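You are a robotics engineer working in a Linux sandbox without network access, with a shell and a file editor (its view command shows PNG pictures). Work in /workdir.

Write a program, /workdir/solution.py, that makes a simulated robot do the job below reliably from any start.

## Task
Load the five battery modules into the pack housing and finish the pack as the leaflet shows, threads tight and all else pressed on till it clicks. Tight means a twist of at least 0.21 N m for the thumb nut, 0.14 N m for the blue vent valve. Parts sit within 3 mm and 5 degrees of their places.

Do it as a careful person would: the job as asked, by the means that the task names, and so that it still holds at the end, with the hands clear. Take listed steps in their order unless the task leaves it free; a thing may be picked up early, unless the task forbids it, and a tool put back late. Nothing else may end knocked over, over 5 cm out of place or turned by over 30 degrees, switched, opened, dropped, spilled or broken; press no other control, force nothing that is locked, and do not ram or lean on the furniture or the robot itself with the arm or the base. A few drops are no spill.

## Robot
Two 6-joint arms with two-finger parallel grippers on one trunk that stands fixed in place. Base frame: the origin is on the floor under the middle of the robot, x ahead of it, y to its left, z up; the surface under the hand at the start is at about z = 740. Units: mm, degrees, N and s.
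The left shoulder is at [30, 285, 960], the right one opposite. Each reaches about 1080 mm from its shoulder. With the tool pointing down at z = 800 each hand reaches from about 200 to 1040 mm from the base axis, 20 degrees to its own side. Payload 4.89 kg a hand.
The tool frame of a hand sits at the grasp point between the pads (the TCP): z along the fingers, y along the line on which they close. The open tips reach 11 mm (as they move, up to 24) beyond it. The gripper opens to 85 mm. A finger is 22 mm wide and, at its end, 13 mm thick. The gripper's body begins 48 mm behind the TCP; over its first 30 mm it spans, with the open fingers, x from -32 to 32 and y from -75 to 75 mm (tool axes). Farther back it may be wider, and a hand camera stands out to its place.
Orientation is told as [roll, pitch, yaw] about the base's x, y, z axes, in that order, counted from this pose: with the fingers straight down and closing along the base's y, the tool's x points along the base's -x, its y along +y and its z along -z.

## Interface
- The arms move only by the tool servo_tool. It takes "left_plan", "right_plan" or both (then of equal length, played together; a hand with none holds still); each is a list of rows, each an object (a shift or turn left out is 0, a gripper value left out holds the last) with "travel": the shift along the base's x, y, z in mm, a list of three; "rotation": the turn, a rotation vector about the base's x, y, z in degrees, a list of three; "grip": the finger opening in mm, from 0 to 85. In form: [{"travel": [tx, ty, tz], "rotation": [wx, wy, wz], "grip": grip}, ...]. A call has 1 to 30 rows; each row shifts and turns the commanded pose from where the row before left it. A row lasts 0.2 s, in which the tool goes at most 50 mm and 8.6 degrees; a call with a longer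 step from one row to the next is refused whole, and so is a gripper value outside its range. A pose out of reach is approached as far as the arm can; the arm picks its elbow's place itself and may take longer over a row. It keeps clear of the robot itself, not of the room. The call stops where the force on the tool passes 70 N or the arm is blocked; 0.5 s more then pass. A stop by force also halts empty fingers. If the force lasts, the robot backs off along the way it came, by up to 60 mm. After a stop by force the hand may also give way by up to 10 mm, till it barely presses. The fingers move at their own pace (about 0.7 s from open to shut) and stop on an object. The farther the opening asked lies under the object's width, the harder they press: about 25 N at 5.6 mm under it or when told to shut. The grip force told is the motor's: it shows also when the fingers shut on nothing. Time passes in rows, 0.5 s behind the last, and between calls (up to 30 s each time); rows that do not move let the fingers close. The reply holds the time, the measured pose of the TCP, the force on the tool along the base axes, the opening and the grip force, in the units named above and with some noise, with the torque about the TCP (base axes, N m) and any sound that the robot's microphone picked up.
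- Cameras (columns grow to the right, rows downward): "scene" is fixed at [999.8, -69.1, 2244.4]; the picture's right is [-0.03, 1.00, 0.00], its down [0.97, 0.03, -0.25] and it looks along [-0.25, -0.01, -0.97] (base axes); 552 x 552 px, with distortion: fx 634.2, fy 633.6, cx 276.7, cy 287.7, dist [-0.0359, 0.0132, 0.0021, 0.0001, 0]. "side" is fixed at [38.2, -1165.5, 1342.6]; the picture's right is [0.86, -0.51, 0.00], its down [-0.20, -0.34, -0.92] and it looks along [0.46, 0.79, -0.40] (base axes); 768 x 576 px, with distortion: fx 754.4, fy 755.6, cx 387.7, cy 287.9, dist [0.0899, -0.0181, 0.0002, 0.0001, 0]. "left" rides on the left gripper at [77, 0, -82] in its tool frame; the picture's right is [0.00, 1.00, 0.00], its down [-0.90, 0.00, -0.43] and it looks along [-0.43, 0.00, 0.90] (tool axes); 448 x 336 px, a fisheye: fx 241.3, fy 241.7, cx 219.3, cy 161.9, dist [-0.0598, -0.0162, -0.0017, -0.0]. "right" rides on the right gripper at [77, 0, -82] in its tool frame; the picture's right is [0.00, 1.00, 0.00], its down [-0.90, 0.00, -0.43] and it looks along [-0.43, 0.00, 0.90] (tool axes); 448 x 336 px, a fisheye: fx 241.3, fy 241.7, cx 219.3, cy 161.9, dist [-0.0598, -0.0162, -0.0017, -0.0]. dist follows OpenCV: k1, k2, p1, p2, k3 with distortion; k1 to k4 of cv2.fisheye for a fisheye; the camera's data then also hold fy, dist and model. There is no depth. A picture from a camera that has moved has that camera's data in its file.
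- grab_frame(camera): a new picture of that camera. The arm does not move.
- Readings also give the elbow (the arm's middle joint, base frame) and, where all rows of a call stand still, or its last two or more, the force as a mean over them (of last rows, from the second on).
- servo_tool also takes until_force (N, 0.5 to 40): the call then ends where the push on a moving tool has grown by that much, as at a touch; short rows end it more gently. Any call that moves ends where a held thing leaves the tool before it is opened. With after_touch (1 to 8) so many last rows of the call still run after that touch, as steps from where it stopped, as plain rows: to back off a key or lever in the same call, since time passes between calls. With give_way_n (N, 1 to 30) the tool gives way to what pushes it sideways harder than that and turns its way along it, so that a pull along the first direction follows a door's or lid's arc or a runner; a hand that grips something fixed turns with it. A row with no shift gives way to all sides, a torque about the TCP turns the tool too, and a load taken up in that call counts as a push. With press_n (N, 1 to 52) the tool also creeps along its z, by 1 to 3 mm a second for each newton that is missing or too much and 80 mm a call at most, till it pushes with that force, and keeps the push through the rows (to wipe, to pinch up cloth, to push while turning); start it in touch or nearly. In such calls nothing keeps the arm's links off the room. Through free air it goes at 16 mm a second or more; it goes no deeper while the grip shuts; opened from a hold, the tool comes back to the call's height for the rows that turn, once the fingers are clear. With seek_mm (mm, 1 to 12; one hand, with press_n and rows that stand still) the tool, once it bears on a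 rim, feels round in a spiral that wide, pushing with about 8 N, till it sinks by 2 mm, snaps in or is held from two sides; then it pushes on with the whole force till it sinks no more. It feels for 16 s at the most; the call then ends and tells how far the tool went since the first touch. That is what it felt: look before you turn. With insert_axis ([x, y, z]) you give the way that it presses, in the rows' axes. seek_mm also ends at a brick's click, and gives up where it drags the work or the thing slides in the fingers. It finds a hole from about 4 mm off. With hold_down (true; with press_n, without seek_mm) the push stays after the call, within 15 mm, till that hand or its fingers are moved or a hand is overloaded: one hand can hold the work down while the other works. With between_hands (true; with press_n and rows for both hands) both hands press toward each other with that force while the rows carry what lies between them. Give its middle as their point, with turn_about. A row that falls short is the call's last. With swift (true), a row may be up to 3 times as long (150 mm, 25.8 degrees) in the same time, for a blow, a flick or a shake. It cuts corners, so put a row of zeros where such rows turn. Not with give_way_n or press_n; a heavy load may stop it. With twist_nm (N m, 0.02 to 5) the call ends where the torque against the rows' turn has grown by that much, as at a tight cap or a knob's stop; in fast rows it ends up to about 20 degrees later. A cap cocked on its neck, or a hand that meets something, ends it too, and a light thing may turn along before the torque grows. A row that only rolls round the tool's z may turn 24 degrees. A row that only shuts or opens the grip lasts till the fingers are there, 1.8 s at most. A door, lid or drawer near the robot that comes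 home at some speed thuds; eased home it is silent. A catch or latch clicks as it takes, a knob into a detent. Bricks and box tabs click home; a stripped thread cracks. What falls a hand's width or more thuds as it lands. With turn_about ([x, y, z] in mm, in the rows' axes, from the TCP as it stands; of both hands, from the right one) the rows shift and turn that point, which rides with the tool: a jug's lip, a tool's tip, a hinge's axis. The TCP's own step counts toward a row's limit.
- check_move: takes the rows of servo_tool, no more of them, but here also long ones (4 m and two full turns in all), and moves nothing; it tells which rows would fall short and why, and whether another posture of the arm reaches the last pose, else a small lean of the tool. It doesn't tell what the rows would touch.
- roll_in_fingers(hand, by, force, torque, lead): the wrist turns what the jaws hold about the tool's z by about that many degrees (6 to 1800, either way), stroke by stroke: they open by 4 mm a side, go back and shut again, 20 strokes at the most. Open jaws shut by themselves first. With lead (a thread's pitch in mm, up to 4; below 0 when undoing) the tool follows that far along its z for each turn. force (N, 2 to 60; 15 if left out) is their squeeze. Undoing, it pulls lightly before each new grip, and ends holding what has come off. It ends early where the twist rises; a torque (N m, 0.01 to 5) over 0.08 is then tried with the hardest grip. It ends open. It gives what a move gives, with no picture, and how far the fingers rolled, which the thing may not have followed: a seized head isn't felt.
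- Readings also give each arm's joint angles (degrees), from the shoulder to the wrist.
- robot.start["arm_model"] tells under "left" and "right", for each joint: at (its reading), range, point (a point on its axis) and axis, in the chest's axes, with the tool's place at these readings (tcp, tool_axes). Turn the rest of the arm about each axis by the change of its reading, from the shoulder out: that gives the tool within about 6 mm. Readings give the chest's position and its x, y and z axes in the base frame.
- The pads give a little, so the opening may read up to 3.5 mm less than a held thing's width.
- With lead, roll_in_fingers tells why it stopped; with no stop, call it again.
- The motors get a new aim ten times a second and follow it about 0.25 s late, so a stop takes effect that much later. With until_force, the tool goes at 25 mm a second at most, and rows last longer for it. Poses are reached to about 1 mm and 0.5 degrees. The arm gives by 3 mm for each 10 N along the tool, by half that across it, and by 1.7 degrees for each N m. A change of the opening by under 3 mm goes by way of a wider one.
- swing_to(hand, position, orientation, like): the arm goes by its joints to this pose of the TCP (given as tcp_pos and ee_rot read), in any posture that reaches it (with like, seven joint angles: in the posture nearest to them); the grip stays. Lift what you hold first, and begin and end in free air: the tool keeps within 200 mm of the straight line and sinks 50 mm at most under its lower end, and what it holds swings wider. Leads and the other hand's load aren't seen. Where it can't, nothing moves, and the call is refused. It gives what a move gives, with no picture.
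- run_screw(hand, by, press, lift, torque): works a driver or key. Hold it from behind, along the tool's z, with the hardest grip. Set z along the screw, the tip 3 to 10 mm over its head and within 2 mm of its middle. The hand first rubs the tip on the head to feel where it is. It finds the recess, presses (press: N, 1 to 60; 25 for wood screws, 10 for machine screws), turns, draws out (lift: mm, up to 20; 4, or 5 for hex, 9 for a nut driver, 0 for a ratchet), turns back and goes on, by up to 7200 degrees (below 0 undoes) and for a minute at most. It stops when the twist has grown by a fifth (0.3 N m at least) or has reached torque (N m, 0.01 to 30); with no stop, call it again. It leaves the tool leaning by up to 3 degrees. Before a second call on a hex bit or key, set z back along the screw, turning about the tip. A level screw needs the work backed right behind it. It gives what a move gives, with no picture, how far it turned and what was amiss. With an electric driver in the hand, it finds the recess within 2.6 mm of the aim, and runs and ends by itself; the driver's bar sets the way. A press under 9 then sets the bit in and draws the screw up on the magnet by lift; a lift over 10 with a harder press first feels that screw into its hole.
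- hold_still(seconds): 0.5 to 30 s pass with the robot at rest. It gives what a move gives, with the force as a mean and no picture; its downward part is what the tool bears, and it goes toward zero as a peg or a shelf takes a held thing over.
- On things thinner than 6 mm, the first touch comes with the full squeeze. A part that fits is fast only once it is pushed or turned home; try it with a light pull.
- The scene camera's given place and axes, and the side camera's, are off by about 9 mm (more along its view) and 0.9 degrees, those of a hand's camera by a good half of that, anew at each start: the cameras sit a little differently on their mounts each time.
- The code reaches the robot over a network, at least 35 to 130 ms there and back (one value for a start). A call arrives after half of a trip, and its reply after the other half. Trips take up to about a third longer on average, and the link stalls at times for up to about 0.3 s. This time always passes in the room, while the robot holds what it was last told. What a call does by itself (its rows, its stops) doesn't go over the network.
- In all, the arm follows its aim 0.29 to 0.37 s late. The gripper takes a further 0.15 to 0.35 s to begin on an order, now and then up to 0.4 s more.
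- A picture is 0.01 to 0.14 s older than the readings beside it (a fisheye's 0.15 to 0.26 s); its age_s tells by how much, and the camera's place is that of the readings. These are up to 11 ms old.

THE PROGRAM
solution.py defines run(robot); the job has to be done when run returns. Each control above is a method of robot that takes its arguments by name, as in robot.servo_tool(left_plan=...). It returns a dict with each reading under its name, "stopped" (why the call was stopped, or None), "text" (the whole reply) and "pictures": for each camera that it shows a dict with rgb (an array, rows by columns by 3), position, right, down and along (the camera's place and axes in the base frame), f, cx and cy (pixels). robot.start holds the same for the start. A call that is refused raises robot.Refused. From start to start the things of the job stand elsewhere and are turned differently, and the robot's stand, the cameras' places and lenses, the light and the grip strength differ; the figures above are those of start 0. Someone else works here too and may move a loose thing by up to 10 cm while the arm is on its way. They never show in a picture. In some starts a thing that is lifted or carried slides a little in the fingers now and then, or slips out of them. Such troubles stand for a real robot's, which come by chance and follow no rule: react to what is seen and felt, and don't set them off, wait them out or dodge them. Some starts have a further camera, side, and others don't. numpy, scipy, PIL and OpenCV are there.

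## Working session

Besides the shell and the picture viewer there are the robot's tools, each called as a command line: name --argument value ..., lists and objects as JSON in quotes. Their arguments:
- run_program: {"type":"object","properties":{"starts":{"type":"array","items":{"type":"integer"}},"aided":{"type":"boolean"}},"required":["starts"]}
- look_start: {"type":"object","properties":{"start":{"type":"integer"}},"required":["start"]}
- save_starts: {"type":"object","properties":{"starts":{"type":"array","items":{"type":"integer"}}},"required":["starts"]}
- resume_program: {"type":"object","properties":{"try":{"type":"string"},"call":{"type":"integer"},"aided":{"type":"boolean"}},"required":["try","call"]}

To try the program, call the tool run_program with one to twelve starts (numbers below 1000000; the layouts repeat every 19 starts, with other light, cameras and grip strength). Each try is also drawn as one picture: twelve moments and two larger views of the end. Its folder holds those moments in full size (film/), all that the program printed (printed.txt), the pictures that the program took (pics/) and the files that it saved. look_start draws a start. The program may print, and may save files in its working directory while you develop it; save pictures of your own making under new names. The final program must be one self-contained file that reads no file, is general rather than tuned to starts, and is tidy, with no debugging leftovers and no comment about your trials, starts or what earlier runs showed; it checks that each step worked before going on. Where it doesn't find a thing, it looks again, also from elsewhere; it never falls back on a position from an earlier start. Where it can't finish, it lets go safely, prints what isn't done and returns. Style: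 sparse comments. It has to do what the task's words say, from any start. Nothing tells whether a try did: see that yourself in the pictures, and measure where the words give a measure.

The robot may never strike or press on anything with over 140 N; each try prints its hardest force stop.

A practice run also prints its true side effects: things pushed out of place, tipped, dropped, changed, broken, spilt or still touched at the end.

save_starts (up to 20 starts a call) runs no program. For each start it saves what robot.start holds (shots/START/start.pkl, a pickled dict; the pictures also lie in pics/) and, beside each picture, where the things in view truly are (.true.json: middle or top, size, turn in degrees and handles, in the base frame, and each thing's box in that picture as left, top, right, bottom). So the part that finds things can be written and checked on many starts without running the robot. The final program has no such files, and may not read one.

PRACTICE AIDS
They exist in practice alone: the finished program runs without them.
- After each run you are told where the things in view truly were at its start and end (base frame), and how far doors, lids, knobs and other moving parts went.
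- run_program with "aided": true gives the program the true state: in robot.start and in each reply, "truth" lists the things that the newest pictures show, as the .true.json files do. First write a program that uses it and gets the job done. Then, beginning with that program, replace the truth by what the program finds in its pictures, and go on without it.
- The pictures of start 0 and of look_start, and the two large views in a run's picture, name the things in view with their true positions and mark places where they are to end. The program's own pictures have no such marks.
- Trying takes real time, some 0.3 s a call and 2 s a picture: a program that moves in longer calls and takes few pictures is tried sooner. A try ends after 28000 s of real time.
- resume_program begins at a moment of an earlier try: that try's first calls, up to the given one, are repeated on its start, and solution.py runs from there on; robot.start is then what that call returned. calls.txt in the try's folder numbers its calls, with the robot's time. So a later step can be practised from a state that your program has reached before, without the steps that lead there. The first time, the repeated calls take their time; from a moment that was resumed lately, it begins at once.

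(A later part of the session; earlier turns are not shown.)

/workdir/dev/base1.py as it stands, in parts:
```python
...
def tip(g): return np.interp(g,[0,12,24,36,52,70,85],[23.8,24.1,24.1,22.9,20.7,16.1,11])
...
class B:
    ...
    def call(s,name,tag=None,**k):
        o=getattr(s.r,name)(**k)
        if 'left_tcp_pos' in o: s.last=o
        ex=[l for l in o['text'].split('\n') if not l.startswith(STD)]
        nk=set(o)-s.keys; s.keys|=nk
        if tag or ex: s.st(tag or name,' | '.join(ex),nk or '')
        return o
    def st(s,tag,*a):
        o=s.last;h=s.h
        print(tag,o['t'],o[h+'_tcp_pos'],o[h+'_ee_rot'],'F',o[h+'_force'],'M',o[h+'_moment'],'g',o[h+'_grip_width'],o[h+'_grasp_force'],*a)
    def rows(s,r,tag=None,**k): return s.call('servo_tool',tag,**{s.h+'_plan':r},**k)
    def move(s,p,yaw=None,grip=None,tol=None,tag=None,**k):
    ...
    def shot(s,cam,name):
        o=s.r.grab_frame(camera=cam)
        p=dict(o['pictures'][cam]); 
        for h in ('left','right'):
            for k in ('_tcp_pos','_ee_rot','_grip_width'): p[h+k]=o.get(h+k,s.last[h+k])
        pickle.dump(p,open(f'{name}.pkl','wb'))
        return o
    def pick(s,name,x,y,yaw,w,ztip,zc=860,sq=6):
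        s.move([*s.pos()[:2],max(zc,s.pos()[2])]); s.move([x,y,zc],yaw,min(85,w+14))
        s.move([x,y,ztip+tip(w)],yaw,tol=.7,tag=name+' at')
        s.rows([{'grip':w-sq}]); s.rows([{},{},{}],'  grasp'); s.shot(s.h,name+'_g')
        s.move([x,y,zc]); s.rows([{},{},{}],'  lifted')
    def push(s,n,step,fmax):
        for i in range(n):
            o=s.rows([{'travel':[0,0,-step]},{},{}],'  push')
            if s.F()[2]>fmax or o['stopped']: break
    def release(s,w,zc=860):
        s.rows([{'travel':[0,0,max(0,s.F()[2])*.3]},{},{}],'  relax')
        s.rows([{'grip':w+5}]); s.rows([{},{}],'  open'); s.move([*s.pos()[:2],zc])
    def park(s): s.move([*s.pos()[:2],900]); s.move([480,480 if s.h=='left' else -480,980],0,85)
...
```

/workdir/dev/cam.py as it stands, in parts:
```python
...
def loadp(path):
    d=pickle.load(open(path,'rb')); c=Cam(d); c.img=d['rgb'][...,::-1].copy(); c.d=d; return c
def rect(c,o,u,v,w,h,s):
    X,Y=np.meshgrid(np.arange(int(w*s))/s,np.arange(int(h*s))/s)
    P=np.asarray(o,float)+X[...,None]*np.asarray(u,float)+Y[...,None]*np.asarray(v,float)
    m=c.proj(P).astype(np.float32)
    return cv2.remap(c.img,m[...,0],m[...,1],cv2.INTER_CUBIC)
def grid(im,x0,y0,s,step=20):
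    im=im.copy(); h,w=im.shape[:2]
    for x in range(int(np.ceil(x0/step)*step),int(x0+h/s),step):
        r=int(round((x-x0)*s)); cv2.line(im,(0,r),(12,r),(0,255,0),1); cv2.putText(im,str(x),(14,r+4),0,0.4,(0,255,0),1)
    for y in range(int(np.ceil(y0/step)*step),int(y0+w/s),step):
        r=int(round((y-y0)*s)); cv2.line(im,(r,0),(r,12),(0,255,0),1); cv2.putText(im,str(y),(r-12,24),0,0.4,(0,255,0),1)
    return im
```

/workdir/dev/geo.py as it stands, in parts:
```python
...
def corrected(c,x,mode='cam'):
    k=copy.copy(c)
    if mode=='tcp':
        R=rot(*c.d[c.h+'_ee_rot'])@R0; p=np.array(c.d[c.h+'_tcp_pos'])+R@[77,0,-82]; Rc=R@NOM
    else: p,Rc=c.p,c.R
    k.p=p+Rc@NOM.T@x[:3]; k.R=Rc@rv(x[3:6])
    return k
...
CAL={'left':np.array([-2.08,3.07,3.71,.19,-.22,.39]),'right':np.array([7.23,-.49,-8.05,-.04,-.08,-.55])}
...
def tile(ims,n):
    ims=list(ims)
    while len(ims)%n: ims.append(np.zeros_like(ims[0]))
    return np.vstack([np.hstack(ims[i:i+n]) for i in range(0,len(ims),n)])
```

```bash
cd /workdir/dev; python3 - <<'E'
from geo import *
out=[]
for n in ('fing85','fing52','fing24','fingside'):
    c=loadp(f'../runs/005_start0/{n}.pkl'); c.h='right'; c=corrected(c,CAL['right'],'tcp')
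    t=np.array(c.d['left_tcp_pos']); print(c.p,t)
    dx=-11 if n!='fingside' else -20
    im=rect(c,t+[dx,-100,160],[0,1,0],[0,0,-1],200,200,3.5); im=(255*(im/255.)**.55).astype(np.uint8)
    out.append(grid(im,-160,-100,3.5,10 if 0 else 20))
cv2.imwrite('../pics/a.png',tile(out,2))
E
```

```text
[ 2.97623449e+02 -5.17624024e-01  8.02452906e+02] [598.6   0.  900.2]
[ 2.97623449e+02 -6.17624024e-01  8.02452906e+02] [598.6   0.  900.2]
[ 2.97623449e+02 -6.17624024e-01  8.02452906e+02] [598.6   0.  900.2]
[ 2.97623449e+02 -6.17624024e-01  8.02452906e+02] [601.1  -0.  899.1]
```

View /workdir/pics/a.png

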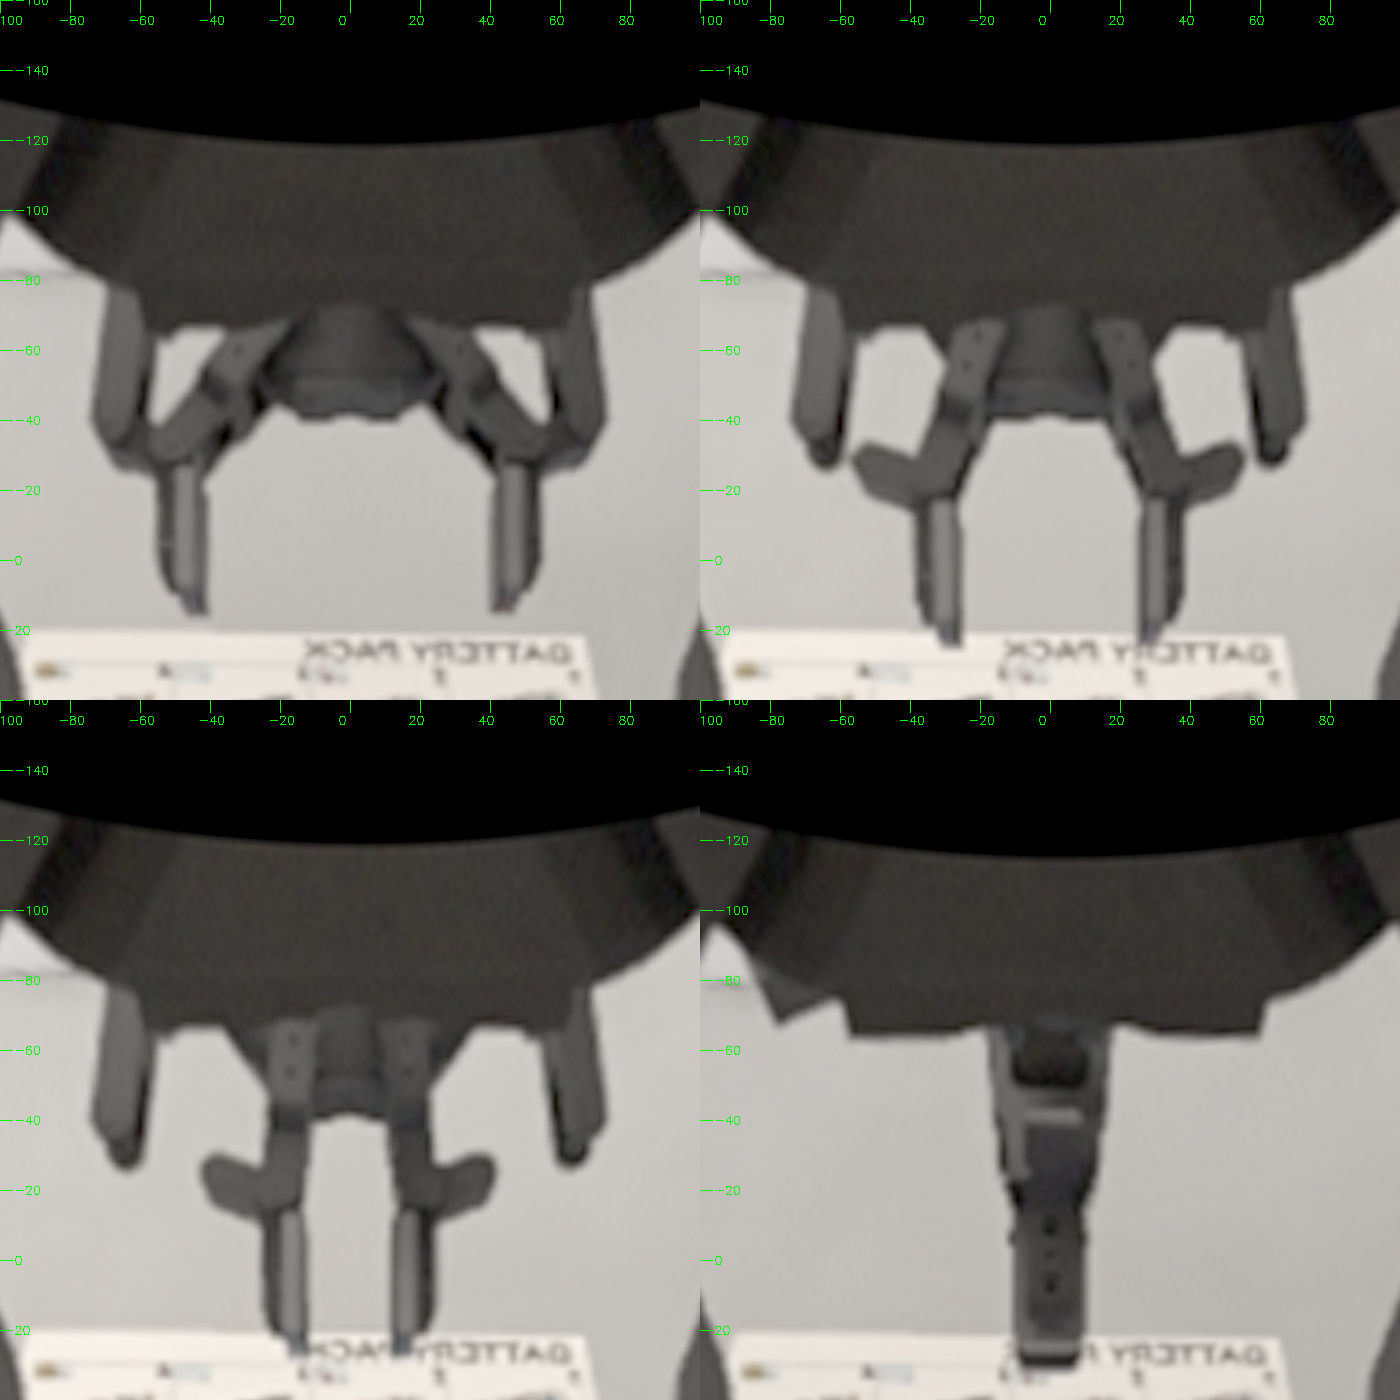

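```bash
cd /workdir && cat dev/base1.py > solution.py; cat >> solution.py <<'E'
def run(robot):
    b=B(robot); H=np.array([585,-30.])
    b.h='right'; b.park(); b.h='left'
    mods=[('left',608,323,-71,4,-71,None),('left',714,360,107,3,107,None),('left',941,261,0,2,180,None),('right',681,-380,95,1,95,None),('right',529,-403,-87,0,-87,None)]
    for h,x,y,red,i,_,_ in mods:
        if h!=b.h: b.park(); b.h=h
        want=180 if i%2==0 else 0
        gy=(red-want+180)%360-180; py=0
        if abs(gy)>150: gy=0; py=-180
        b.pick(f'mod{i}',x,y,gy,52,740+40-12,zc=890)
        t=H+[0,(i-2)*72]
        b.move([*t,890],py); b.shot(h,f'mod{i}_a')
        z=762+40-12+tip(52)
        b.move([*t,z+19],py,tol=.5,tag='  above'); b.shot(h,f'mod{i}_b')
        b.rows([{'travel':[0,0,-3]}]*9,'  down',until_force=8)
        b.push(8,3,35); b.shot(h,f'mod{i}_c')
        b.release(52,890); b.shot(h,f'mod{i}_d')
    b.pick('bar',756.6,-3,0.55,24,752-3,zc=880)
    b.move([*H,880],0); z=802-3+24
    b.move([*H,z+31],0,tol=.5,tag='  above'); b.shot('right','bar_b'); b.shot('side','bar_s')
    b.rows([{'travel':[0,0,-3]}]*13,'  down',until_force=8)
    b.push(3,3,15); b.release(24,880); b.shot('side','bar_t')
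E
```

```text
(no output)
```

run_program --starts '[0]'

```text
start 0: the program ran to its end; ended at 283 s after 278 calls; force stops 0; side effects: none; picture: runs/006_start0/film.png
truly, at the start (base frame, mm): small battery module middle [608.0, 323.0, 766.0], turned 19.0 degrees; small battery module middle [941.0, 261.0, 766.0], turned 90.0 degrees; small battery module middle [714.0, 360.0, 766.0], turned -163.0 degrees; small battery module middle [529.0, -403.0, 766.0], turned 3.0 degrees; small battery module middle [681.0, -380.0, 766.0], turned -175.0 degrees; black clamp bar middle [757.0, -3.0, 757.0], turned -89.0 degrees; thumb nut middle [837.0, 191.0, 749.0], turned 87.0 degrees; thumb nut middle [864.0, -280.0, 749.0], turned 38.0 degrees; orange busbar link middle [595.0, -512.0, 750.0], turned 4.0 degrees; orange busbar link middle [774.0, -323.0, 750.0], turned 90.0 degrees; orange busbar link middle [942.0, -354.0, 750.0], turned 105.0 degrees; orange busbar link middle [883.0, -381.0, 750.0], turned 101.0 degrees; red pole cover middle [797.0, 241.0, 751.0], turned 113.0 degrees; black pole cover middle [608.0, -286.0, 751.0], turned -19.0 degrees; yellow coolant cap middle [702.0, 257.0, 751.0], turned 168.0 degrees; yellow coolant cap middle [813.0, 50.0, 751.0], turned 19.0 degrees
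truly, at the end (base frame, mm): small battery module middle [608.0, 323.0, 766.0], turned 19.0 degrees; small battery module middle [941.0, 261.0, 766.0], turned 90.0 degrees; small battery module middle [714.0, 360.0, 766.0], turned -163.0 degrees; small battery module middle [529.0, -403.0, 766.0], turned 3.0 degrees; small battery module middle [681.0, -380.0, 766.0], turned -175.0 degrees; black clamp bar middle [757.0, -3.0, 757.0], turned -89.0 degrees; thumb nut middle [837.0, 191.0, 749.0], turned 87.0 degrees; thumb nut middle [864.0, -280.0, 749.0], turned 38.0 degrees; orange busbar link middle [595.0, -512.0, 750.0], turned 4.0 degrees; orange busbar link middle [774.0, -323.0, 750.0], turned 90.0 degrees; orange busbar link middle [942.0, -354.0, 750.0], turned 105.0 degrees; orange busbar link middle [883.0, -381.0, 750.0], turned 101.0 degrees; red pole cover middle [797.0, 241.0, 751.0], turned 113.0 degrees; black pole cover middle [608.0, -286.0, 751.0], turned -19.0 degrees; yellow coolant cap middle [702.0, 257.0, 751.0], turned 168.0 degrees; yellow coolant cap middle [813.0, 50.0, 751.0], turned 19.0 degrees
.1, 0.3, 0.5] M [0.0, 0.01, -0.02] g 18.1 0.0 right hand out of reach, approached as far as the arm can: row 1 (row 1: joint 6 at its end (1 is at the shoulder); short by 7.0 mm and 8.0 degrees) 
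servo_tool 265.9 [731.6, -1.4, 880.0] [0.6, -0.2, -162.2] F [0.2, 1.2, 0.5] M [-0.02, 0.03, 0.0] g 18.1 0.1 right hand out of reach, approached as far as the arm can: row 1 (row 1: joint 6 at its end (1 is at the shoulder); short by 7.0 mm and 8.0 degrees) 
servo_tool 266.7 [730.2, -0.7, 879.6] [1.1, 0.1, -162.2] F [0.2, 0.8, -0.1] M [0.0, -0.02, 0.02] g 18.1 0.0 right hand out of reach, approached as far as the arm can: row 1 (row 1: joint 6 at its end (1 is at the shoulder); short by 7.0 mm and 8.0 degrees) 
servo_tool 267.6 [729.4, -0.0, 879.7] [1.1, 0.1, -162.2] F [0.9, 0.0, -0.7] M [0.0, -0.02, -0.03] g 18.1 0.0 right hand out of reach, approached as far as the arm can: row 1 (row 1: joint 6 at its end (1 is at the shoulder); short by 6.0 mm and 8.0 degrees) 
servo_tool 268.5 [728.6, 1.1, 879.2] [1.4, -0.1, -161.7] F [-0.2, 0.5, 0.3] M [0.01, -0.01, 0.0] g 18.1 0.0 right hand out of reach, approached as far as the arm can: row 1 (row 1: joint 6 at its end (1 is at the shoulder); short by 7.0 mm and 8.0 degrees) 
servo_tool 269.3 [727.8, 2.1, 879.5] [1.4, -0.1, -161.7] F [0.2, -0.7, -0.6] M [0.01, 0.01, -0.02] g 18.1 0.0 right hand out of reach, approached as far as the arm can: row 1 (row 1: joint 6 at its end (1 is at the shoulder); short by 7.0 mm and 8.0 degrees) 
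servo_tool 270.2 [726.6, 2.9, 879.3] [1.4, -0.1, -161.7] F [-0.6, -0.6, 0.5] M [0.0, 0.03, -0.03] g 18.1 0.2 right hand out of reach, approached as far as the arm can: row 1 (row 1: joint 6 at its end (1 is at the shoulder); short by 7.0 mm and 8.0 degrees) 
  above 270.2 [726.6, 2.9, 879.3] [1.4, -0.1, -161.7] F [-0.6, -0.6, 0.5] M [0.0, 0.03, -0.03] g 18.1 0.2 it 7
  down 273.7 [726.7, 1.5, 840.5] [1.4, -0.1, -161.7] F [-0.2, -0.1, -0.5] M [-0.02, -0.07, 0.03] g 18.1 0.0  
  push 274.9 [726.5, 2.6, 837.2] [1.4, -0.1, -161.7] F [-0.2, 0.3, -0.4] M [0.0, 0.0, 0.02] g 18.1 0.1  
  push 276.2 [726.8, 1.3, 834.2] [1.4, -0.1, -161.7] F [-0.3, -0.7, -0.5] M [0.0, 0.02, 0.03] g 18.1 0.1  
  push 277.5 [726.7, 2.5, 831.2] [1.4, -0.1, -161.7] F [0.0, 0.7, 0.2] M [-0.03, -0.01, 0.0] g 18.1 0.0  
  relax 278.7 [726.6, 2.5, 831.2] [1.4, -0.1, -161.7] F [0.3, 0.2, -0.2] M [0.04, 0.0, 0.01] g 18.1 0.0  
  open 281.1 [726.6, 2.5, 831.2] [1.9, -0.2, -161.7] F [-0.7, 0.3, -0.5] M [0.02, 0.0, -0.01] g 29.3 0.0
```

```bash
cd /workdir; cut -c1-230 runs/006*/printed.txt | head -70
```

```text
servo_tool 10.8 [608.2, 324.5, 869.1] [0.1, -0.1, 179.4] F [0.2, -0.8, -0.3] M [0.02, -0.01, -0.01] g 66.6 0.1 left hand out of reach, approached as far as the arm can: row 9 (row 9: joint 6 at its end (1 is at the shoulder); shor
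servo_tool 11.7 [608.2, 325.9, 869.2] [0.6, -0.1, 179.8] F [0.0, 1.0, 0.3] M [0.01, -0.02, 0.0] g 66.6 0.0 left hand out of reach, approached as far as the arm can: row 1 (row 1: joint 6 at its end (1 is at the shoulder); short by
servo_tool 12.5 [608.0, 327.7, 868.4] [0.6, -0.1, 179.8] F [-1.4, 0.1, 0.2] M [-0.01, 0.0, 0.01] g 66.6 0.1 left hand out of reach, approached as far as the arm can: row 1 (row 1: joint 6 at its end (1 is at the shoulder); short b
servo_tool 13.4 [608.2, 328.8, 868.7] [0.6, -0.1, -179.7] F [0.2, 0.1, 0.1] M [0.03, 0.03, -0.02] g 66.6 0.1 left hand out of reach, approached as far as the arm can: row 1 (row 1: joint 6 at its end (1 is at the shoulder); short 
servo_tool 14.3 [608.0, 329.9, 868.5] [1.1, -0.1, -179.7] F [-0.3, -0.4, 1.3] M [0.01, 0.04, 0.01] g 66.6 0.1 left hand out of reach, approached as far as the arm can: row 1 (row 1: joint 6 at its end (1 is at the shoulder); short
servo_tool 15.1 [608.1, 330.9, 868.5] [1.1, -0.1, -179.2] F [-0.5, -0.3, -0.1] M [-0.01, 0.0, -0.01] g 66.6 0.1 left hand out of reach, approached as far as the arm can: row 1 (row 1: joint 6 at its end (1 is at the shoulder); sho
servo_tool 16.0 [607.7, 333.1, 867.6] [1.6, -0.1, -179.2] F [0.1, 0.7, 1.6] M [0.01, 0.0, 0.01] g 66.6 0.1 left hand out of reach, approached as far as the arm can: row 1 (row 1: joint 6 at its end (1 is at the shoulder); short by
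servo_tool 16.9 [607.7, 333.9, 867.7] [1.6, -0.1, -179.2] F [0.6, -0.5, -0.1] M [0.0, 0.0, -0.02] g 66.6 0.0 left hand out of reach, approached as far as the arm can: row 1 (row 1: joint 6 at its end (1 is at the shoulder); short 
servo_tool 17.8 [607.5, 335.0, 867.8] [1.6, -0.1, -178.7] F [-0.3, 0.3, -0.7] M [-0.02, 0.01, 0.01] g 66.6 0.1 left hand out of reach, approached as far as the arm can: row 1 (row 1: joint 6 at its end (1 is at the shoulder); shor
servo_tool 18.6 [607.4, 336.0, 867.7] [2.1, -0.1, -178.7] F [-0.5, 0.2, -0.2] M [-0.01, 0.0, 0.01] g 66.6 0.0 left hand out of reach, approached as far as the arm can: row 1 (row 1: joint 6 at its end (1 is at the shoulder); short
servo_tool 19.5 [607.3, 338.2, 867.0] [2.1, 0.4, -178.2] F [-0.1, -0.3, 1.1] M [-0.03, -0.02, -0.01] g 66.6 0.1 left hand out of reach, approached as far as the arm can: row 1 (row 1: joint 6 at its end (1 is at the shoulder); sho
servo_tool 20.4 [607.2, 339.1, 867.1] [2.6, 0.4, -178.2] F [0.0, 0.0, 0.2] M [-0.04, 0.0, -0.01] g 66.6 0.1 left hand out of reach, approached as far as the arm can: row 1 (row 1: joint 6 at its end (1 is at the shoulder); short b
servo_tool 21.2 [607.0, 340.3, 867.0] [2.6, 0.4, -177.7] F [0.5, -0.8, -0.4] M [0.02, 0.02, 0.03] g 66.6 0.1 left hand out of reach, approached as far as the arm can: row 1 (row 1: joint 6 at its end (1 is at the shoulder); short 
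servo_tool 22.1 [606.3, 341.3, 866.8] [2.6, 0.4, -177.7] F [0.1, 0.7, 0.5] M [-0.01, 0.0, -0.02] g 66.6 0.1 left hand out of reach, approached as far as the arm can: row 1 (row 1: joint 6 at its end (1 is at the shoulder); short b
servo_tool 23.0 [606.1, 343.5, 866.8] [3.1, 0.4, -177.2] F [0.1, -0.5, 0.4] M [-0.01, 0.0, 0.01] g 66.6 0.1 left hand out of reach, approached as far as the arm can: row 1 (row 1: joint 6 at its end (1 is at the shoulder); short b
servo_tool 23.9 [605.9, 344.3, 865.8] [3.1, 0.4, -177.2] F [-0.1, -0.7, -0.3] M [0.0, 0.02, -0.01] g 66.6 0.1 left hand out of reach, approached as far as the arm can: row 1 (row 1: joint 6 at its end (1 is at the shoulder); short
mod4 at 23.9 [605.9, 344.3, 865.8] [3.1, 0.4, -177.2] F [-0.1, -0.7, -0.3] M [0.0, 0.02, -0.01] g 66.6 0.1 it 7
  grasp 26.4 [605.9, 344.3, 865.9] [3.1, 0.4, -177.2] F [-0.3, -0.3, 0.7] M [0.01, -0.02, -0.04] g 46.3 0.1  
servo_tool 27.3 [606.7, 339.5, 874.6] [2.5, 0.4, -177.7] F [0.4, -0.1, -0.4] M [0.02, -0.01, -0.01] g 46.3 0.1 left hand out of reach, approached as far as the arm can: row 1 (row 1: joint 6 at its end (1 is at the shoulder); shor
  lifted 28.6 [606.8, 339.7, 874.5] [2.6, 0.4, -177.7] F [-0.1, 0.0, -0.5] M [-0.01, -0.02, -0.01] g 46.3 0.2  
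servo_tool 29.4 [606.8, 339.7, 874.5] [2.6, 0.4, -177.7] F [0.1, -0.5, -0.4] M [0.03, 0.01, -0.01] g 46.3 0.0 left hand out of reach, approached as far as the arm can: row 1 (row 1: joint 6 at its end (1 is at the shoulder); short
servo_tool 30.4 [606.9, 341.0, 874.4] [3.1, 0.4, -177.7] F [-0.1, 0.6, 0.2] M [0.01, 0.0, 0.01] g 46.3 0.0 left hand out of reach, approached as far as the arm can: row 1 (row 1: joint 6 at its end (1 is at the shoulder); short by
servo_tool 31.2 [605.8, 340.8, 874.8] [3.1, 0.4, -177.2] F [0.1, -0.1, 0.4] M [0.01, 0.02, -0.02] g 46.3 0.0 left hand out of reach, approached as far as the arm can: row 1 (row 1: joint 6 at its end (1 is at the shoulder); short 
servo_tool 32.1 [605.7, 341.9, 874.7] [3.6, 0.4, -177.2] F [0.6, 1.3, 0.7] M [-0.01, 0.01, 0.04] g 46.3 0.1 left hand out of reach, approached as far as the arm can: row 1 (row 1: joint 6 at its end (1 is at the shoulder); short b
servo_tool 33.0 [605.8, 343.0, 873.6] [3.6, 0.4, -177.2] F [0.0, -0.2, 0.1] M [0.0, 0.03, 0.01] g 46.3 0.1 left hand out of reach, approached as far as the arm can: row 1 (row 1: joint 6 at its end (1 is at the shoulder); short by
servo_tool 33.9 [605.8, 343.0, 873.7] [4.1, 0.4, -176.7] F [0.3, -0.5, 0.3] M [-0.03, 0.0, 0.03] g 46.3 0.0 left hand out of reach, approached as far as the arm can: row 1 (row 1: joint 6 at its end (1 is at the shoulder); short b
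servo_tool 34.8 [604.6, 343.7, 873.8] [4.1, 0.4, -176.7] F [-0.4, -0.1, -0.8] M [-0.02, -0.04, -0.02] g 46.3 0.0 left hand out of reach, approached as far as the arm can: row 1 (row 1: joint 6 at its end (1 is at the shoulder); sh
servo_tool 35.6 [604.6, 343.7, 873.8] [4.6, 0.4, -176.7] F [0.3, -0.1, 0.2] M [-0.04, 0.0, -0.01] g 46.3 0.1 left hand out of reach, approached as far as the arm can: row 1 (row 1: joint 6 at its end (1 is at the shoulder); short 
servo_tool 36.5 [604.6, 345.0, 872.6] [4.6, 0.4, -176.2] F [0.0, -0.3, -0.4] M [-0.02, 0.01, -0.04] g 46.3 0.1 left hand out of reach, approached as far as the arm can: row 1 (row 1: joint 6 at its end (1 is at the shoulder); shor
  above 36.5 [604.6, 345.0, 872.6] [4.6, 0.4, -176.2] F [0.0, -0.3, -0.4] M [-0.02, 0.01, -0.04] g 46.3 0.1 it 7
  down 39.0 [604.6, 345.1, 846.4] [4.6, 0.4, -176.2] F [0.0, -0.7, -0.2] M [-0.03, 0.03, -0.04] g 46.3 0.1  
  push 40.3 [604.7, 345.2, 843.4] [4.6, 0.4, -176.2] F [-0.3, 0.0, 0.0] M [-0.02, 0.01, 0.03] g 46.3 0.0  
  push 41.6 [604.6, 345.1, 840.3] [4.6, 0.4, -176.2] F [0.2, 0.8, -0.1] M [0.03, -0.01, 0.01] g 46.3 0.1  
  push 42.8 [604.7, 345.1, 837.5] [4.6, 0.4, -176.2] F [0.0, 0.7, 0.7] M [0.0, 0.01, -0.01] g 46.3 0.0  
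  push 44.1 [603.8, 344.1, 834.3] [4.6, 0.4, -176.2] F [0.6, 0.8, -0.4] M [0.0, 0.03, -0.04] g 46.3 0.0  
  push 45.4 [603.7, 344.1, 831.0] [4.6, 0.4, -176.2] F [-0.1, 0.5, -0.5] M [0.02, 0.02, -0.03] g 46.3 0.1  
  push 46.6 [603.9, 345.1, 828.5] [4.6, 0.3, -176.2] F [-0.7, -0.3, 0.3] M [0.0, -0.01, 0.0] g 46.3 0.0  
  push 47.9 [603.8, 345.2, 825.6] [4.6, 0.4, -176.2] F [0.4, 0.1, 0.1] M [-0.04, 0.0, -0.02] g 46.3 0.2  
  push 49.2 [604.5, 345.0, 822.4] [4.6, 0.4, -176.2] F [0.1, 0.7, -0.8] M [0.01, -0.02, -0.02] g 46.3 0.0  
  relax 50.5 [604.5, 345.0, 822.5] [4.6, 0.4, -176.2] F [1.2, 0.1, 0.6] M [-0.02, 0.01, 0.01] g 46.3 0.0  
  open 52.9 [604.5, 345.0, 822.5] [4.6, 0.4, -176.2] F [0.0, -0.3, 0.2] M [-0.03, -0.01, -0.01] g 56.9 0.0  
servo_tool 53.9 [603.3, 346.5, 857.2] [2.6, 0.1, -177.0] F [0.4, 0.2, -0.4] M [-0.01, 0.03, 0.02] g 56.9 0.1 left hand out of reach, approached as far as the arm can: row 2 (row 2: joint 6 at its end (1 is at the shoulder); short 
servo_tool 56.7 [603.5, 349.2, 889.4] [0.6, 0.1, -178.0] F [0.1, 0.2, 0.6] M [0.04, 0.0, -0.02] g 66.4 0.0 left hand out of reach, approached as far as the arm can: row 1 (row 1: joint 6 at its end (1 is at the shoulder); short by
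servo_tool 57.6 [603.7, 350.2, 889.4] [0.6, 0.1, -177.5] F [-0.5, 0.3, -0.1] M [0.03, -0.06, -0.01] g 66.4 0.1 left hand out of reach, approached as far as the arm can: row 1 (row 1: joint 6 at its end (1 is at the shoulder); shor
servo_tool 58.4 [603.4, 352.0, 889.7] [0.6, 0.1, -177.5] F [0.6, 0.3, -0.3] M [0.0, 0.0, -0.02] g 66.4 0.0 left hand out of reach, approached as far as the arm can: row 1 (row 1: joint 6 at its end (1 is at the shoulder); short by
servo_tool 59.3 [603.4, 353.3, 888.5] [1.1, 0.1, -177.0] F [0.2, 0.5, -0.1] M [0.0, -0.01, 0.03] g 66.4 0.0 left hand out of reach, approached as far as the arm can: row 1 (row 1: joint 6 at its end (1 is at the shoulder); short b
servo_tool 60.2 [603.5, 354.6, 888.5] [1.1, 0.1, -177.0] F [-0.2, -0.4, -0.3] M [0.03, -0.04, 0.0] g 66.4 0.1 left hand out of reach, approached as far as the arm can: row 1 (row 1: joint 6 at its end (1 is at the shoulder); short
servo_tool 61.0 [603.4, 355.3, 888.7] [1.6, 0.1, -176.5] F [-0.9, -0.7, -0.2] M [0.01, 0.01, 0.02] g 66.4 0.0 left hand out of reach, approached as far as the arm can: row 1 (row 1: joint 6 at its end (1 is at the shoulder); short
servo_tool 61.9 [603.2, 357.4, 887.5] [1.6, 0.1, -176.5] F [0.1, 0.2, -0.6] M [0.02, -0.01, 0.01] g 66.4 0.1 left hand out of reach, approached as far as the arm can: row 1 (row 1: joint 6 at its end (1 is at the shoulder); short 
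servo_tool 62.8 [604.3, 358.3, 887.5] [1.6, 0.1, -176.0] F [0.1, 0.2, 0.7] M [0.0, 0.01, -0.01] g 66.4 0.0 left hand out of reach, approached as far as the arm can: row 1 (row 1: joint 6 at its end (1 is at the shoulder); short by
servo_tool 63.7 [604.3, 359.5, 887.5] [2.1, 0.1, -176.0] F [0.2, 0.0, 0.4] M [0.0, -0.02, 0.0] g 66.4 0.0 left hand out of reach, approached as far as the arm can: row 1 (row 1: joint 6 at its end (1 is at the shoulder); short by 
servo_tool 64.5 [604.3, 361.3, 887.7] [2.1, 0.1, -176.0] F [0.0, 0.4, 0.5] M [-0.02, -0.02, -0.01] g 66.4 0.0 left hand out of reach, approached as far as the arm can: row 1 (row 1: joint 6 at its end (1 is at the shoulder); short
servo_tool 65.4 [604.1, 362.7, 887.6] [2.6, 0.0, -175.4] F [0.4, -0.2, -0.3] M [-0.03, -0.03, 0.0] g 66.4 0.0 left hand out of reach, approached as far as the arm can: row 1 (row 1: joint 6 at its end (1 is at the shoulder); short
servo_tool 66.3 [604.2, 363.7, 886.6] [2.6, 0.0, -175.5] F [0.3, 0.4, -0.7] M [0.06, -0.01, 0.0] g 66.4 0.1 left hand out of reach, approached as far as the arm can: row 1 (row 1: joint 6 at its end (1 is at the shoulder); short b
servo_tool 67.1 [604.0, 364.8, 886.9] [2.6, 0.0, -175.0] F [-0.9, 0.0, -0.5] M [0.02, -0.02, -0.03] g 66.4 0.0 left hand out of reach, approached as far as the arm can: row 1 (row 1: joint 6 at its end (1 is at the shoulder); shor
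servo_tool 68.0 [604.1, 365.7, 887.0] [3.1, 0.0, -175.0] F [-0.4, -0.2, 0.2] M [0.0, 0.0, 0.01] g 66.4 0.0 left hand out of reach, approached as far as the arm can: row 1 (row 1: joint 6 at its end (1 is at the shoulder); short by
servo_tool 68.9 [603.7, 367.7, 886.1] [3.2, 0.5, -174.4] F [0.0, 0.8, -0.3] M [-0.01, -0.02, -0.02] g 66.4 0.1 left hand out of reach, approached as far as the arm can: row 1 (row 1: joint 6 at its end (1 is at the shoulder); shor
servo_tool 69.7 [603.9, 368.6, 886.2] [3.1, 0.5, -174.4] F [-0.2, -0.3, 0.3] M [0.06, 0.02, 0.0] g 66.4 0.0 left hand out of reach, approached as far as the arm can: row 1 (row 1: joint 6 at its end (1 is at the shoulder); short b
servo_tool 70.6 [603.8, 369.9, 886.1] [3.7, 0.5, -173.9] F [0.0, 0.4, 0.3] M [0.0, -0.01, 0.01] g 66.4 0.1 left hand out of reach, approached as far as the arm can: row 1 (row 1: joint 6 at its end (1 is at the shoulder); short by
servo_tool 71.5 [603.8, 371.6, 885.3] [3.7, 0.5, -173.9] F [0.1, -0.2, 0.1] M [0.0, -0.04, 0.0] g 66.4 0.0 left hand out of reach, approached as far as the arm can: row 1 (row 1: joint 6 at its end (1 is at the shoulder); short by
mod3 at 71.5 [603.8, 371.6, 885.3] [3.7, 0.5, -173.9] F [0.1, -0.2, 0.1] M [0.0, -0.04, 0.0] g 66.4 0.0 it 7
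  grasp 74.0 [603.8, 371.6, 885.4] [3.6, 0.5, -173.9] F [-0.9, 0.2, 0.7] M [-0.02, -0.03, -0.01] g 46.4 0.0  
servo_tool 75.0 [628.3, 371.2, 886.5] [3.6, 0.3, -174.5] F [-0.2, -1.2, 0.6] M [0.05, -0.01, 0.03] g 46.4 0.1 left hand out of reach, approached as far as the arm can: row 1 (row 1: joint 6 at its end (1 is at the shoulder); short
  lifted 76.2 [628.1, 371.2, 886.7] [3.6, 0.3, -174.4] F [-0.2, 0.4, -0.7] M [0.0, 0.01, 0.01] g 46.4 0.2  
servo_tool 77.1 [628.1, 371.2, 886.7] [3.6, 0.3, -174.4] F [0.1, 0.2, -0.1] M [-0.01, 0.01, -0.02] g 46.4 0.1 left hand out of reach, approached as far as the arm can: row 1 (row 1: joint 6 at its end (1 is at the shoulder); short
servo_tool 78.1 [628.1, 371.2, 886.7] [3.6, 0.3, -174.4] F [0.1, -0.3, 0.2] M [-0.02, 0.0, 0.02] g 46.4 0.1 left hand out of reach, approached as far as the arm can: row 1 (row 1: joint 6 at its end (1 is at the shoulder); short b
servo_tool 78.9 [627.0, 372.1, 886.8] [3.6, 0.3, -174.4] F [0.3, 0.0, -0.2] M [-0.01, -0.01, -0.01] g 46.4 0.0 left hand out of reach, approached as far as the arm can: row 1 (row 1: joint 6 at its end (1 is at the shoulder); shor
servo_tool 79.8 [626.9, 372.3, 885.9] [4.1, 0.3, -173.9] F [-0.2, -0.7, -0.3] M [-0.03, 0.0, -0.03] g 46.4 0.1 left hand out of reach, approached as far as the arm can: row 1 (row 1: joint 6 at its end (1 is at the shoulder); shor
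servo_tool 80.7 [626.8, 372.1, 885.9] [4.1, 0.3, -173.9] F [0.0, -0.7, 0.6] M [-0.02, -0.02, 0.02] g 46.4 0.1 left hand out of reach, approached as far as the arm can: row 1 (row 1: joint 6 at its end (1 is at the shoulder); short
servo_tool 81.5 [626.8, 372.1, 885.9] [4.1, 0.3, -173.9] F [-0.4, 0.3, 0.1] M [-0.02, 0.0, 0.02] g 46.4 0.1 left hand out of reach, approached as far as the arm can: row 1 (row 1: joint 6 at its end (1 is at the shoulder); short b
```

```bash
cd /workdir && python3 - <<'E'
s=open('dev/base1.py').read()
s=s.replace("SG=1\n","SG=-1\n").replace("        return o\n    def st(","        if 'out of reach' in o['text']: raise RuntimeError('reach')\n        return o\n    def st(")
s=s.replace("""print(tag,o['t'],o[h+'_tcp_pos'],o[h+'_ee_rot'],'F',o[h+'_force'],'M',o[h+'_moment'],'g',o[h+'_grip_width'],o[h+'_grasp_force'],*a)""","""f=lambda k:' '.join(str(x) for x in o[h+k])
        print(tag,f('_tcp_pos'),'R',f('_ee_rot'),'F',f('_force'),'M',f('_moment'),'g',o[h+'_grip_width'],o[h+'_grasp_force'],*a)""")
s=s.replace("ex=[l for l","ex=[l.split('; the commanded')[0].replace('the force on the tool changed by as much as was asked','touch') for l")
open('dev/base1.py','w').write(s)
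t=open('solution.py').read(); t=t[t.index('def run'):].replace("py=-180","py=-180 if h=='left' else 180")
open('solution.py','w').write(s+t)
E
```

```text
(no output)
```

run_program --starts '[0]'

```text
start 0: the program ran to its end; ended at 243 s after 182 calls; force stops 1, the hardest at 75 N; side effects: none; picture: runs/007_start0/film.png
truly, at the start (base frame, mm): small battery module middle [608.0, 323.0, 766.0], turned 19.0 degrees; small battery module middle [941.0, 261.0, 766.0], turned 90.0 degrees; small battery module middle [714.0, 360.0, 766.0], turned -163.0 degrees; small battery module middle [529.0, -403.0, 766.0], turned 3.0 degrees; small battery module middle [681.0, -380.0, 766.0], turned -175.0 degrees; black clamp bar middle [757.0, -3.0, 757.0], turned -89.0 degrees; thumb nut middle [837.0, 191.0, 749.0], turned 87.0 degrees; thumb nut middle [864.0, -280.0, 749.0], turned 38.0 degrees; orange busbar link middle [595.0, -512.0, 750.0], turned 4.0 degrees; orange busbar link middle [774.0, -323.0, 750.0], turned 90.0 degrees; orange busbar link middle [942.0, -354.0, 750.0], turned 105.0 degrees; orange busbar link middle [883.0, -381.0, 750.0], turned 101.0 degrees; red pole cover middle [797.0, 241.0, 751.0], turned 113.0 degrees; black pole cover middle [608.0, -286.0, 751.0], turned -19.0 degrees; yellow coolant cap middle [702.0, 257.0, 751.0], turned 168.0 degrees; yellow coolant cap middle [813.0, 50.0, 751.0], turned 19.0 degrees
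truly, at the end (base frame, mm): small battery module middle [585.0, 115.0, 789.0], turned -90.0 degrees; small battery module middle [585.0, -30.0, 789.0], turned -90.0 degrees; small battery module middle [585.0, 41.0, 789.0], turned 90.0 degrees; small battery module middle [585.0, -174.0, 789.0], turned -90.0 degrees; small battery module middle [585.0, -102.0, 796.0], turned 90.0 degrees; black clamp bar middle [760.0, -4.0, 757.0], turned -90.0 degrees; thumb nut middle [837.0, 191.0, 749.0], turned 87.0 degrees; thumb nut middle [864.0, -280.0, 749.0], turned 38.0 degrees; orange busbar link middle [595.0, -512.0, 750.0], turned 4.0 degrees; orange busbar link middle [774.0, -323.0, 750.0], turned 90.0 degrees; orange busbar link middle [942.0, -354.0, 750.0], turned 105.0 degrees; orange busbar link middle [883.0, -381.0, 750.0], turned 101.0 degrees; red pole cover middle [797.0, 241.0, 751.0], turned 113.0 degrees; black pole cover middle [608.0, -286.0, 751.0], turned -19.0 degrees; yellow coolant cap middle [702.0, 257.0, 751.0], turned 168.0 degrees; yellow coolant cap middle [813.0, 50.0, 751.0], turned 19.0 degrees
 585.5 -174.0 809.3 R -2.6 -0.6 -0.1 F 0.3 0.0 0.1 M 0.03 0.0 -0.02 g 57.3 0.0  
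servo_tool 758.9 -2.0 784.8 R 0.0 -0.4 0.7 F -2.0 1.2 9.7 M -0.04 0.1 -0.06 g 36.3 1.0 stops so far: 1, the hardest at 75 N | stopped in row 2 (right hand): the force on the tool passed its limit at 75 N (the readings are from after the stop) {'stopped in row 2 (right hand)', 'stops so far'}
servo_tool 759.1 -2.3 785.9 R 0.0 -0.2 0.7 F -2.9 -1.5 11.1 M -0.03 0.12 -0.01 g 17.1 2.8 stops so far: 1, the hardest at 75 N 
  grasp 759.2 -2.3 785.9 R 0.0 -0.2 0.7 F -1.7 -0.4 10.7 M -0.04 0.1 0.0 g 17.1 2.6 stops so far: 1, the hardest at 75 N 
servo_tool 759.6 -2.4 799.3 R -0.1 0.1 0.6 F 1.8 -0.1 -2.1 M 0.05 0.12 0.03 g 16.4 0.1 stops so far: 1, the hardest at 75 N | stopped in row 3 (right hand): the held thing left the tool {'stopped in row 3 (right hand)'}
  lifted 758.7 -1.9 802.6 R 0.1 -0.3 0.7 F -0.2 0.6 0.4 M 0.0 -0.02 0.01 g 18.3 0.1 stops so far: 1, the hardest at 75 N 
servo_tool 584.0 -28.2 881.5 R -0.2 -0.1 0.2 F 0.3 -0.1 0.3 M 0.01 -0.01 -0.02 g 18.3 0.1 stops so far: 1, the hardest at 75 N 
servo_tool 585.3 -32.0 853.4 R 0.3 0.4 -0.3 F 0.0 -0.2 -0.1 M 0.01 -0.01 -0.02 g 18.3 0.1 stops so far: 1, the hardest at 75 N 
servo_tool 585.2 -30.0 853.1 R -0.2 -0.1 0.2 F 1.2 -0.2 0.3 M 0.01 0.03 -0.02 g 18.3 0.1 stops so far: 1, the hardest at 75 N 
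  above 585.2 -30.0 853.1 R -0.2 -0.1 0.2 F 1.2 -0.2 0.3 M 0.01 0.03 -0.02 g 18.3 0.1 it 2
  down 585.4 -29.2 826.1 R -0.2 0.0 0.2 F 0.1 -0.4 2.0 M 0.01 0.04 0.0 g 18.3 0.2 stops so far: 1, the hardest at 75 N | stopped in row 12 (right hand): touch {'stopped in row 12 (right hand)'}
  push 585.3 -29.1 826.1 R -0.1 -0.1 0.2 F -1.8 -1.5 6.4 M 0.04 0.1 -0.03 g 17.6 0.0 stops so far: 1, the hardest at 75 N 
  push 585.3 -29.0 826.0 R -0.1 -0.1 0.2 F -3.0 -1.6 12.9 M 0.0 0.11 0.01 g 17.8 0.1 stops so far: 1, the hardest at 75 N 
  push 585.3 -28.8 826.0 R -0.1 -0.1 0.2 F -4.7 -3.5 21.0 M -0.03 0.19 0.02 g 18.5 0.4 stops so far: 1, the hardest at 75 N 
  relax 585.3 -29.2 826.0 R 0.0 -0.1 0.2 F -1.1 0.7 6.9 M 0.05 0.08 0.04 g 17.7 0.2 stops so far: 1, the hardest at 75 N 
servo_tool 585.3 -29.2 826.1 R -0.2 0.0 0.2 F 0.0 0.0 -0.2 M 0.02 -0.01 0.02 g 28.7 0.1 stops so far: 1, the hardest at 75 N 
  open 585.3 -29.1 826.1 R -0.2 0.0 0.2 F -1.0 0.0 0.5 M 0.0 0.01 0.01 g 28.7 0.0 stops so far: 1, the hardest at 75 N 
servo_tool 585.1 -29.0 877.6 R -0.2 -0.1 0.2 F 0.1 -0.3 -0.1 M 0.04 0.02 0.01 g 28.7 0.1 stops so far: 1, the hardest at 75 N
```

```bash
cd /workdir; cut -c1-200 runs/007*/printed.txt | head -45
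```

```text
mod4 at 607.9 323.4 788.5 R 0.0 0.1 108.9 F 0.7 0.1 -0.3 M -0.02 0.0 -0.02 g 66.6 0.0 it 2
  grasp 608.6 323.4 788.6 R -0.1 -0.4 109.4 F -0.7 -0.1 1.4 M -0.06 -0.01 0.06 g 51.6 24.6  
  lifted 607.4 321.4 889.6 R 0.1 0.0 109.4 F 0.1 -0.1 -5.4 M -0.01 0.0 -0.01 g 51.6 24.4  
  above 585.2 114.4 829.5 R 0.1 -0.1 0.0 F 0.2 0.2 -5.5 M -0.02 0.02 -0.02 g 51.6 24.7 it 2
  down 586.2 113.4 811.5 R 0.3 -0.2 0.1 F -0.8 0.2 -2.2 M 0.11 0.04 -0.03 g 51.6 24.4 stopped in row 9 (left hand): touch {'stopped in row 9 (left hand)'}
  push 586.2 113.6 811.0 R 0.8 -0.2 0.1 F 0.5 0.0 1.4 M 0.25 -0.14 0.01 g 51.6 25.1  
  push 586.2 113.5 810.8 R 0.8 -0.3 0.1 F -0.2 3.6 8.3 M 0.28 -0.24 0.1 g 51.6 24.8  
  push 586.2 113.4 810.7 R 0.9 -0.4 0.0 F -0.4 5.0 16.1 M 0.37 -0.11 -0.02 g 51.6 24.4  
  push 586.5 113.4 810.1 R 1.6 -0.4 0.1 F -7.4 6.0 24.5 M 0.85 -0.06 0.06 g 51.6 24.8  
  push 586.5 113.5 809.7 R 1.8 -0.4 0.2 F -7.9 5.6 28.1 M 0.95 -0.06 0.05 g 52.4 25.2  
  push 586.8 113.5 808.9 R 2.4 -0.6 0.3 F -9.1 4.6 33.8 M 1.37 -0.09 0.07 g 52.5 24.5  
  push 586.7 113.1 807.7 R 3.0 -0.8 0.4 F -10.8 2.9 37.0 M 1.73 -0.09 0.21 g 53.7 24.4  
  relax 586.6 113.5 809.4 R 2.1 -0.3 0.4 F -4.4 3.6 16.8 M 1.12 -0.07 0.23 g 52.4 24.5  
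  open 586.2 113.3 809.4 R 2.4 -0.2 0.4 F 0.5 -0.1 0.0 M 0.03 0.0 0.0 g 57.0 0.1  
mod3 at 713.9 359.8 789.4 R -0.2 -0.2 106.8 F 0.2 0.0 0.2 M -0.02 0.0 -0.02 g 66.0 0.1 it 3
  grasp 713.6 359.9 789.4 R 0.2 -0.3 106.8 F -0.7 0.2 0.3 M -0.01 -0.06 0.1 g 52.0 24.5  
  lifted 716.4 358.2 889.0 R 0.0 0.3 106.8 F 0.3 0.1 -5.4 M 0.02 0.01 0.0 g 52.0 24.7  
  above 585.1 42.0 829.6 R 0.3 0.2 0.2 F -0.5 -0.2 -4.9 M 0.01 -0.01 0.0 g 52.0 24.1 it 2
  down 584.5 41.5 811.2 R 0.2 0.0 0.1 F -1.2 0.8 -1.9 M -0.04 -0.14 -0.04 g 52.0 24.2 stopped in row 9 (left hand): touch 
  push 584.5 41.5 811.2 R 0.2 0.0 0.1 F 0.0 -0.1 4.5 M 0.01 0.19 -0.06 g 52.0 24.5  
  push 584.5 41.5 811.1 R 0.2 -0.1 0.1 F 1.4 1.4 10.0 M 0.04 0.08 0.04 g 52.0 24.7  
  push 584.9 41.5 810.3 R 0.2 -0.1 0.1 F -3.4 1.8 16.2 M 0.07 0.07 0.04 g 52.0 24.8  
  push 585.2 41.5 808.5 R 0.2 -0.2 0.1 F -3.2 2.7 16.5 M 0.05 0.05 -0.01 g 52.0 24.8  
  push 585.3 41.5 806.1 R 0.1 -0.3 0.1 F -1.7 0.4 17.1 M -0.01 0.01 -0.01 g 52.0 24.8  
  push 585.5 41.4 802.6 R 0.1 -0.3 0.0 F -1.6 -0.1 16.5 M 0.06 0.06 -0.01 g 52.0 25.1  
  push 585.8 41.3 799.5 R 0.2 -0.3 0.0 F -0.6 2.5 15.6 M 0.07 0.03 -0.08 g 52.0 24.9  
  push 586.0 41.5 798.3 R 0.1 -0.3 0.0 F -2.7 4.4 20.0 M 0.01 0.08 -0.08 g 52.0 24.6  
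  relax 586.0 41.5 798.3 R 0.1 -0.2 0.0 F 0.1 1.4 8.8 M -0.02 0.21 -0.03 g 52.0 24.7  
  open 585.8 41.5 798.4 R 0.0 -0.2 0.0 F -0.7 -0.2 0.2 M -0.01 -0.01 0.01 g 57.6 0.1  
mod2 at 941.4 261.2 788.8 R 0.0 -0.1 0.0 F 0.8 -0.1 -0.8 M 0.01 0.02 -0.03 g 65.7 0.2 it 2
  grasp 941.4 261.2 788.9 R 0.0 -0.1 0.0 F 0.1 0.8 0.6 M 0.01 -0.09 -0.04 g 52.1 24.5  
  lifted 941.0 260.6 888.8 R 0.0 0.0 0.0 F -0.1 0.9 -5.1 M -0.03 -0.05 -0.01 g 52.1 24.4  
  above 585.1 -30.0 829.4 R 0.0 -0.1 179.9 F -0.3 0.1 -5.0 M 0.0 0.02 -0.01 g 52.1 25.1 it 2
  down 584.7 -30.4 810.8 R 0.0 -0.1 179.9 F 0.7 0.3 -3.2 M -0.01 0.08 0.01 g 52.1 24.8 stopped in row 9 (left hand): touch 
  push 584.7 -30.4 810.8 R 0.0 -0.1 179.9 F -0.2 0.9 1.0 M -0.04 -0.23 0.04 g 52.1 25.3  
  push 584.7 -30.4 810.8 R 0.0 -0.1 179.9 F -2.2 1.4 9.3 M 0.05 0.16 -0.03 g 52.1 24.5  
  push 584.8 -30.4 810.7 R 0.0 0.0 179.9 F -3.5 2.3 16.0 M 0.06 0.09 -0.01 g 52.1 24.5  
  push 585.2 -30.5 807.8 R -0.4 0.3 179.8 F -0.6 1.4 16.4 M 0.02 0.06 0.01 g 52.1 24.8  
  push 585.4 -30.3 805.5 R -0.4 0.3 179.8 F -0.3 1.4 16.6 M 0.0 0.01 0.03 g 52.1 24.6  
  push 585.3 -30.5 799.0 R -0.5 0.4 179.9 F -1.0 0.8 10.7 M 0.1 -0.06 -0.03 g 52.1 24.6  
  push 585.3 -30.4 798.8 R -0.2 0.3 179.9 F -0.7 -1.5 15.4 M 0.01 0.0 0.02 g 52.1 24.7  
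  push 585.4 -30.4 798.5 R 0.0 0.2 179.9 F -1.4 1.1 21.2 M 0.0 0.13 -0.01 g 52.1 24.8  
  relax 585.4 -30.3 798.5 R 0.0 0.2 179.9 F 1.6 -1.8 5.2 M -0.1 -0.16 0.02 g 52.1 24.8  
  open 585.4 -30.3 798.5 R 0.0 0.1 179.9 F -0.5 -0.2 -1.0 M -0.03 -0.02 -0.02 g 57.5 0.2  
mod1 at 681.3 -379.8 789.5 R 0.1 0.1 95.0 F -0.2 0.0 -0.3 M -0.02 -0.01 0.04 g 66.4 0.1 it 2
```

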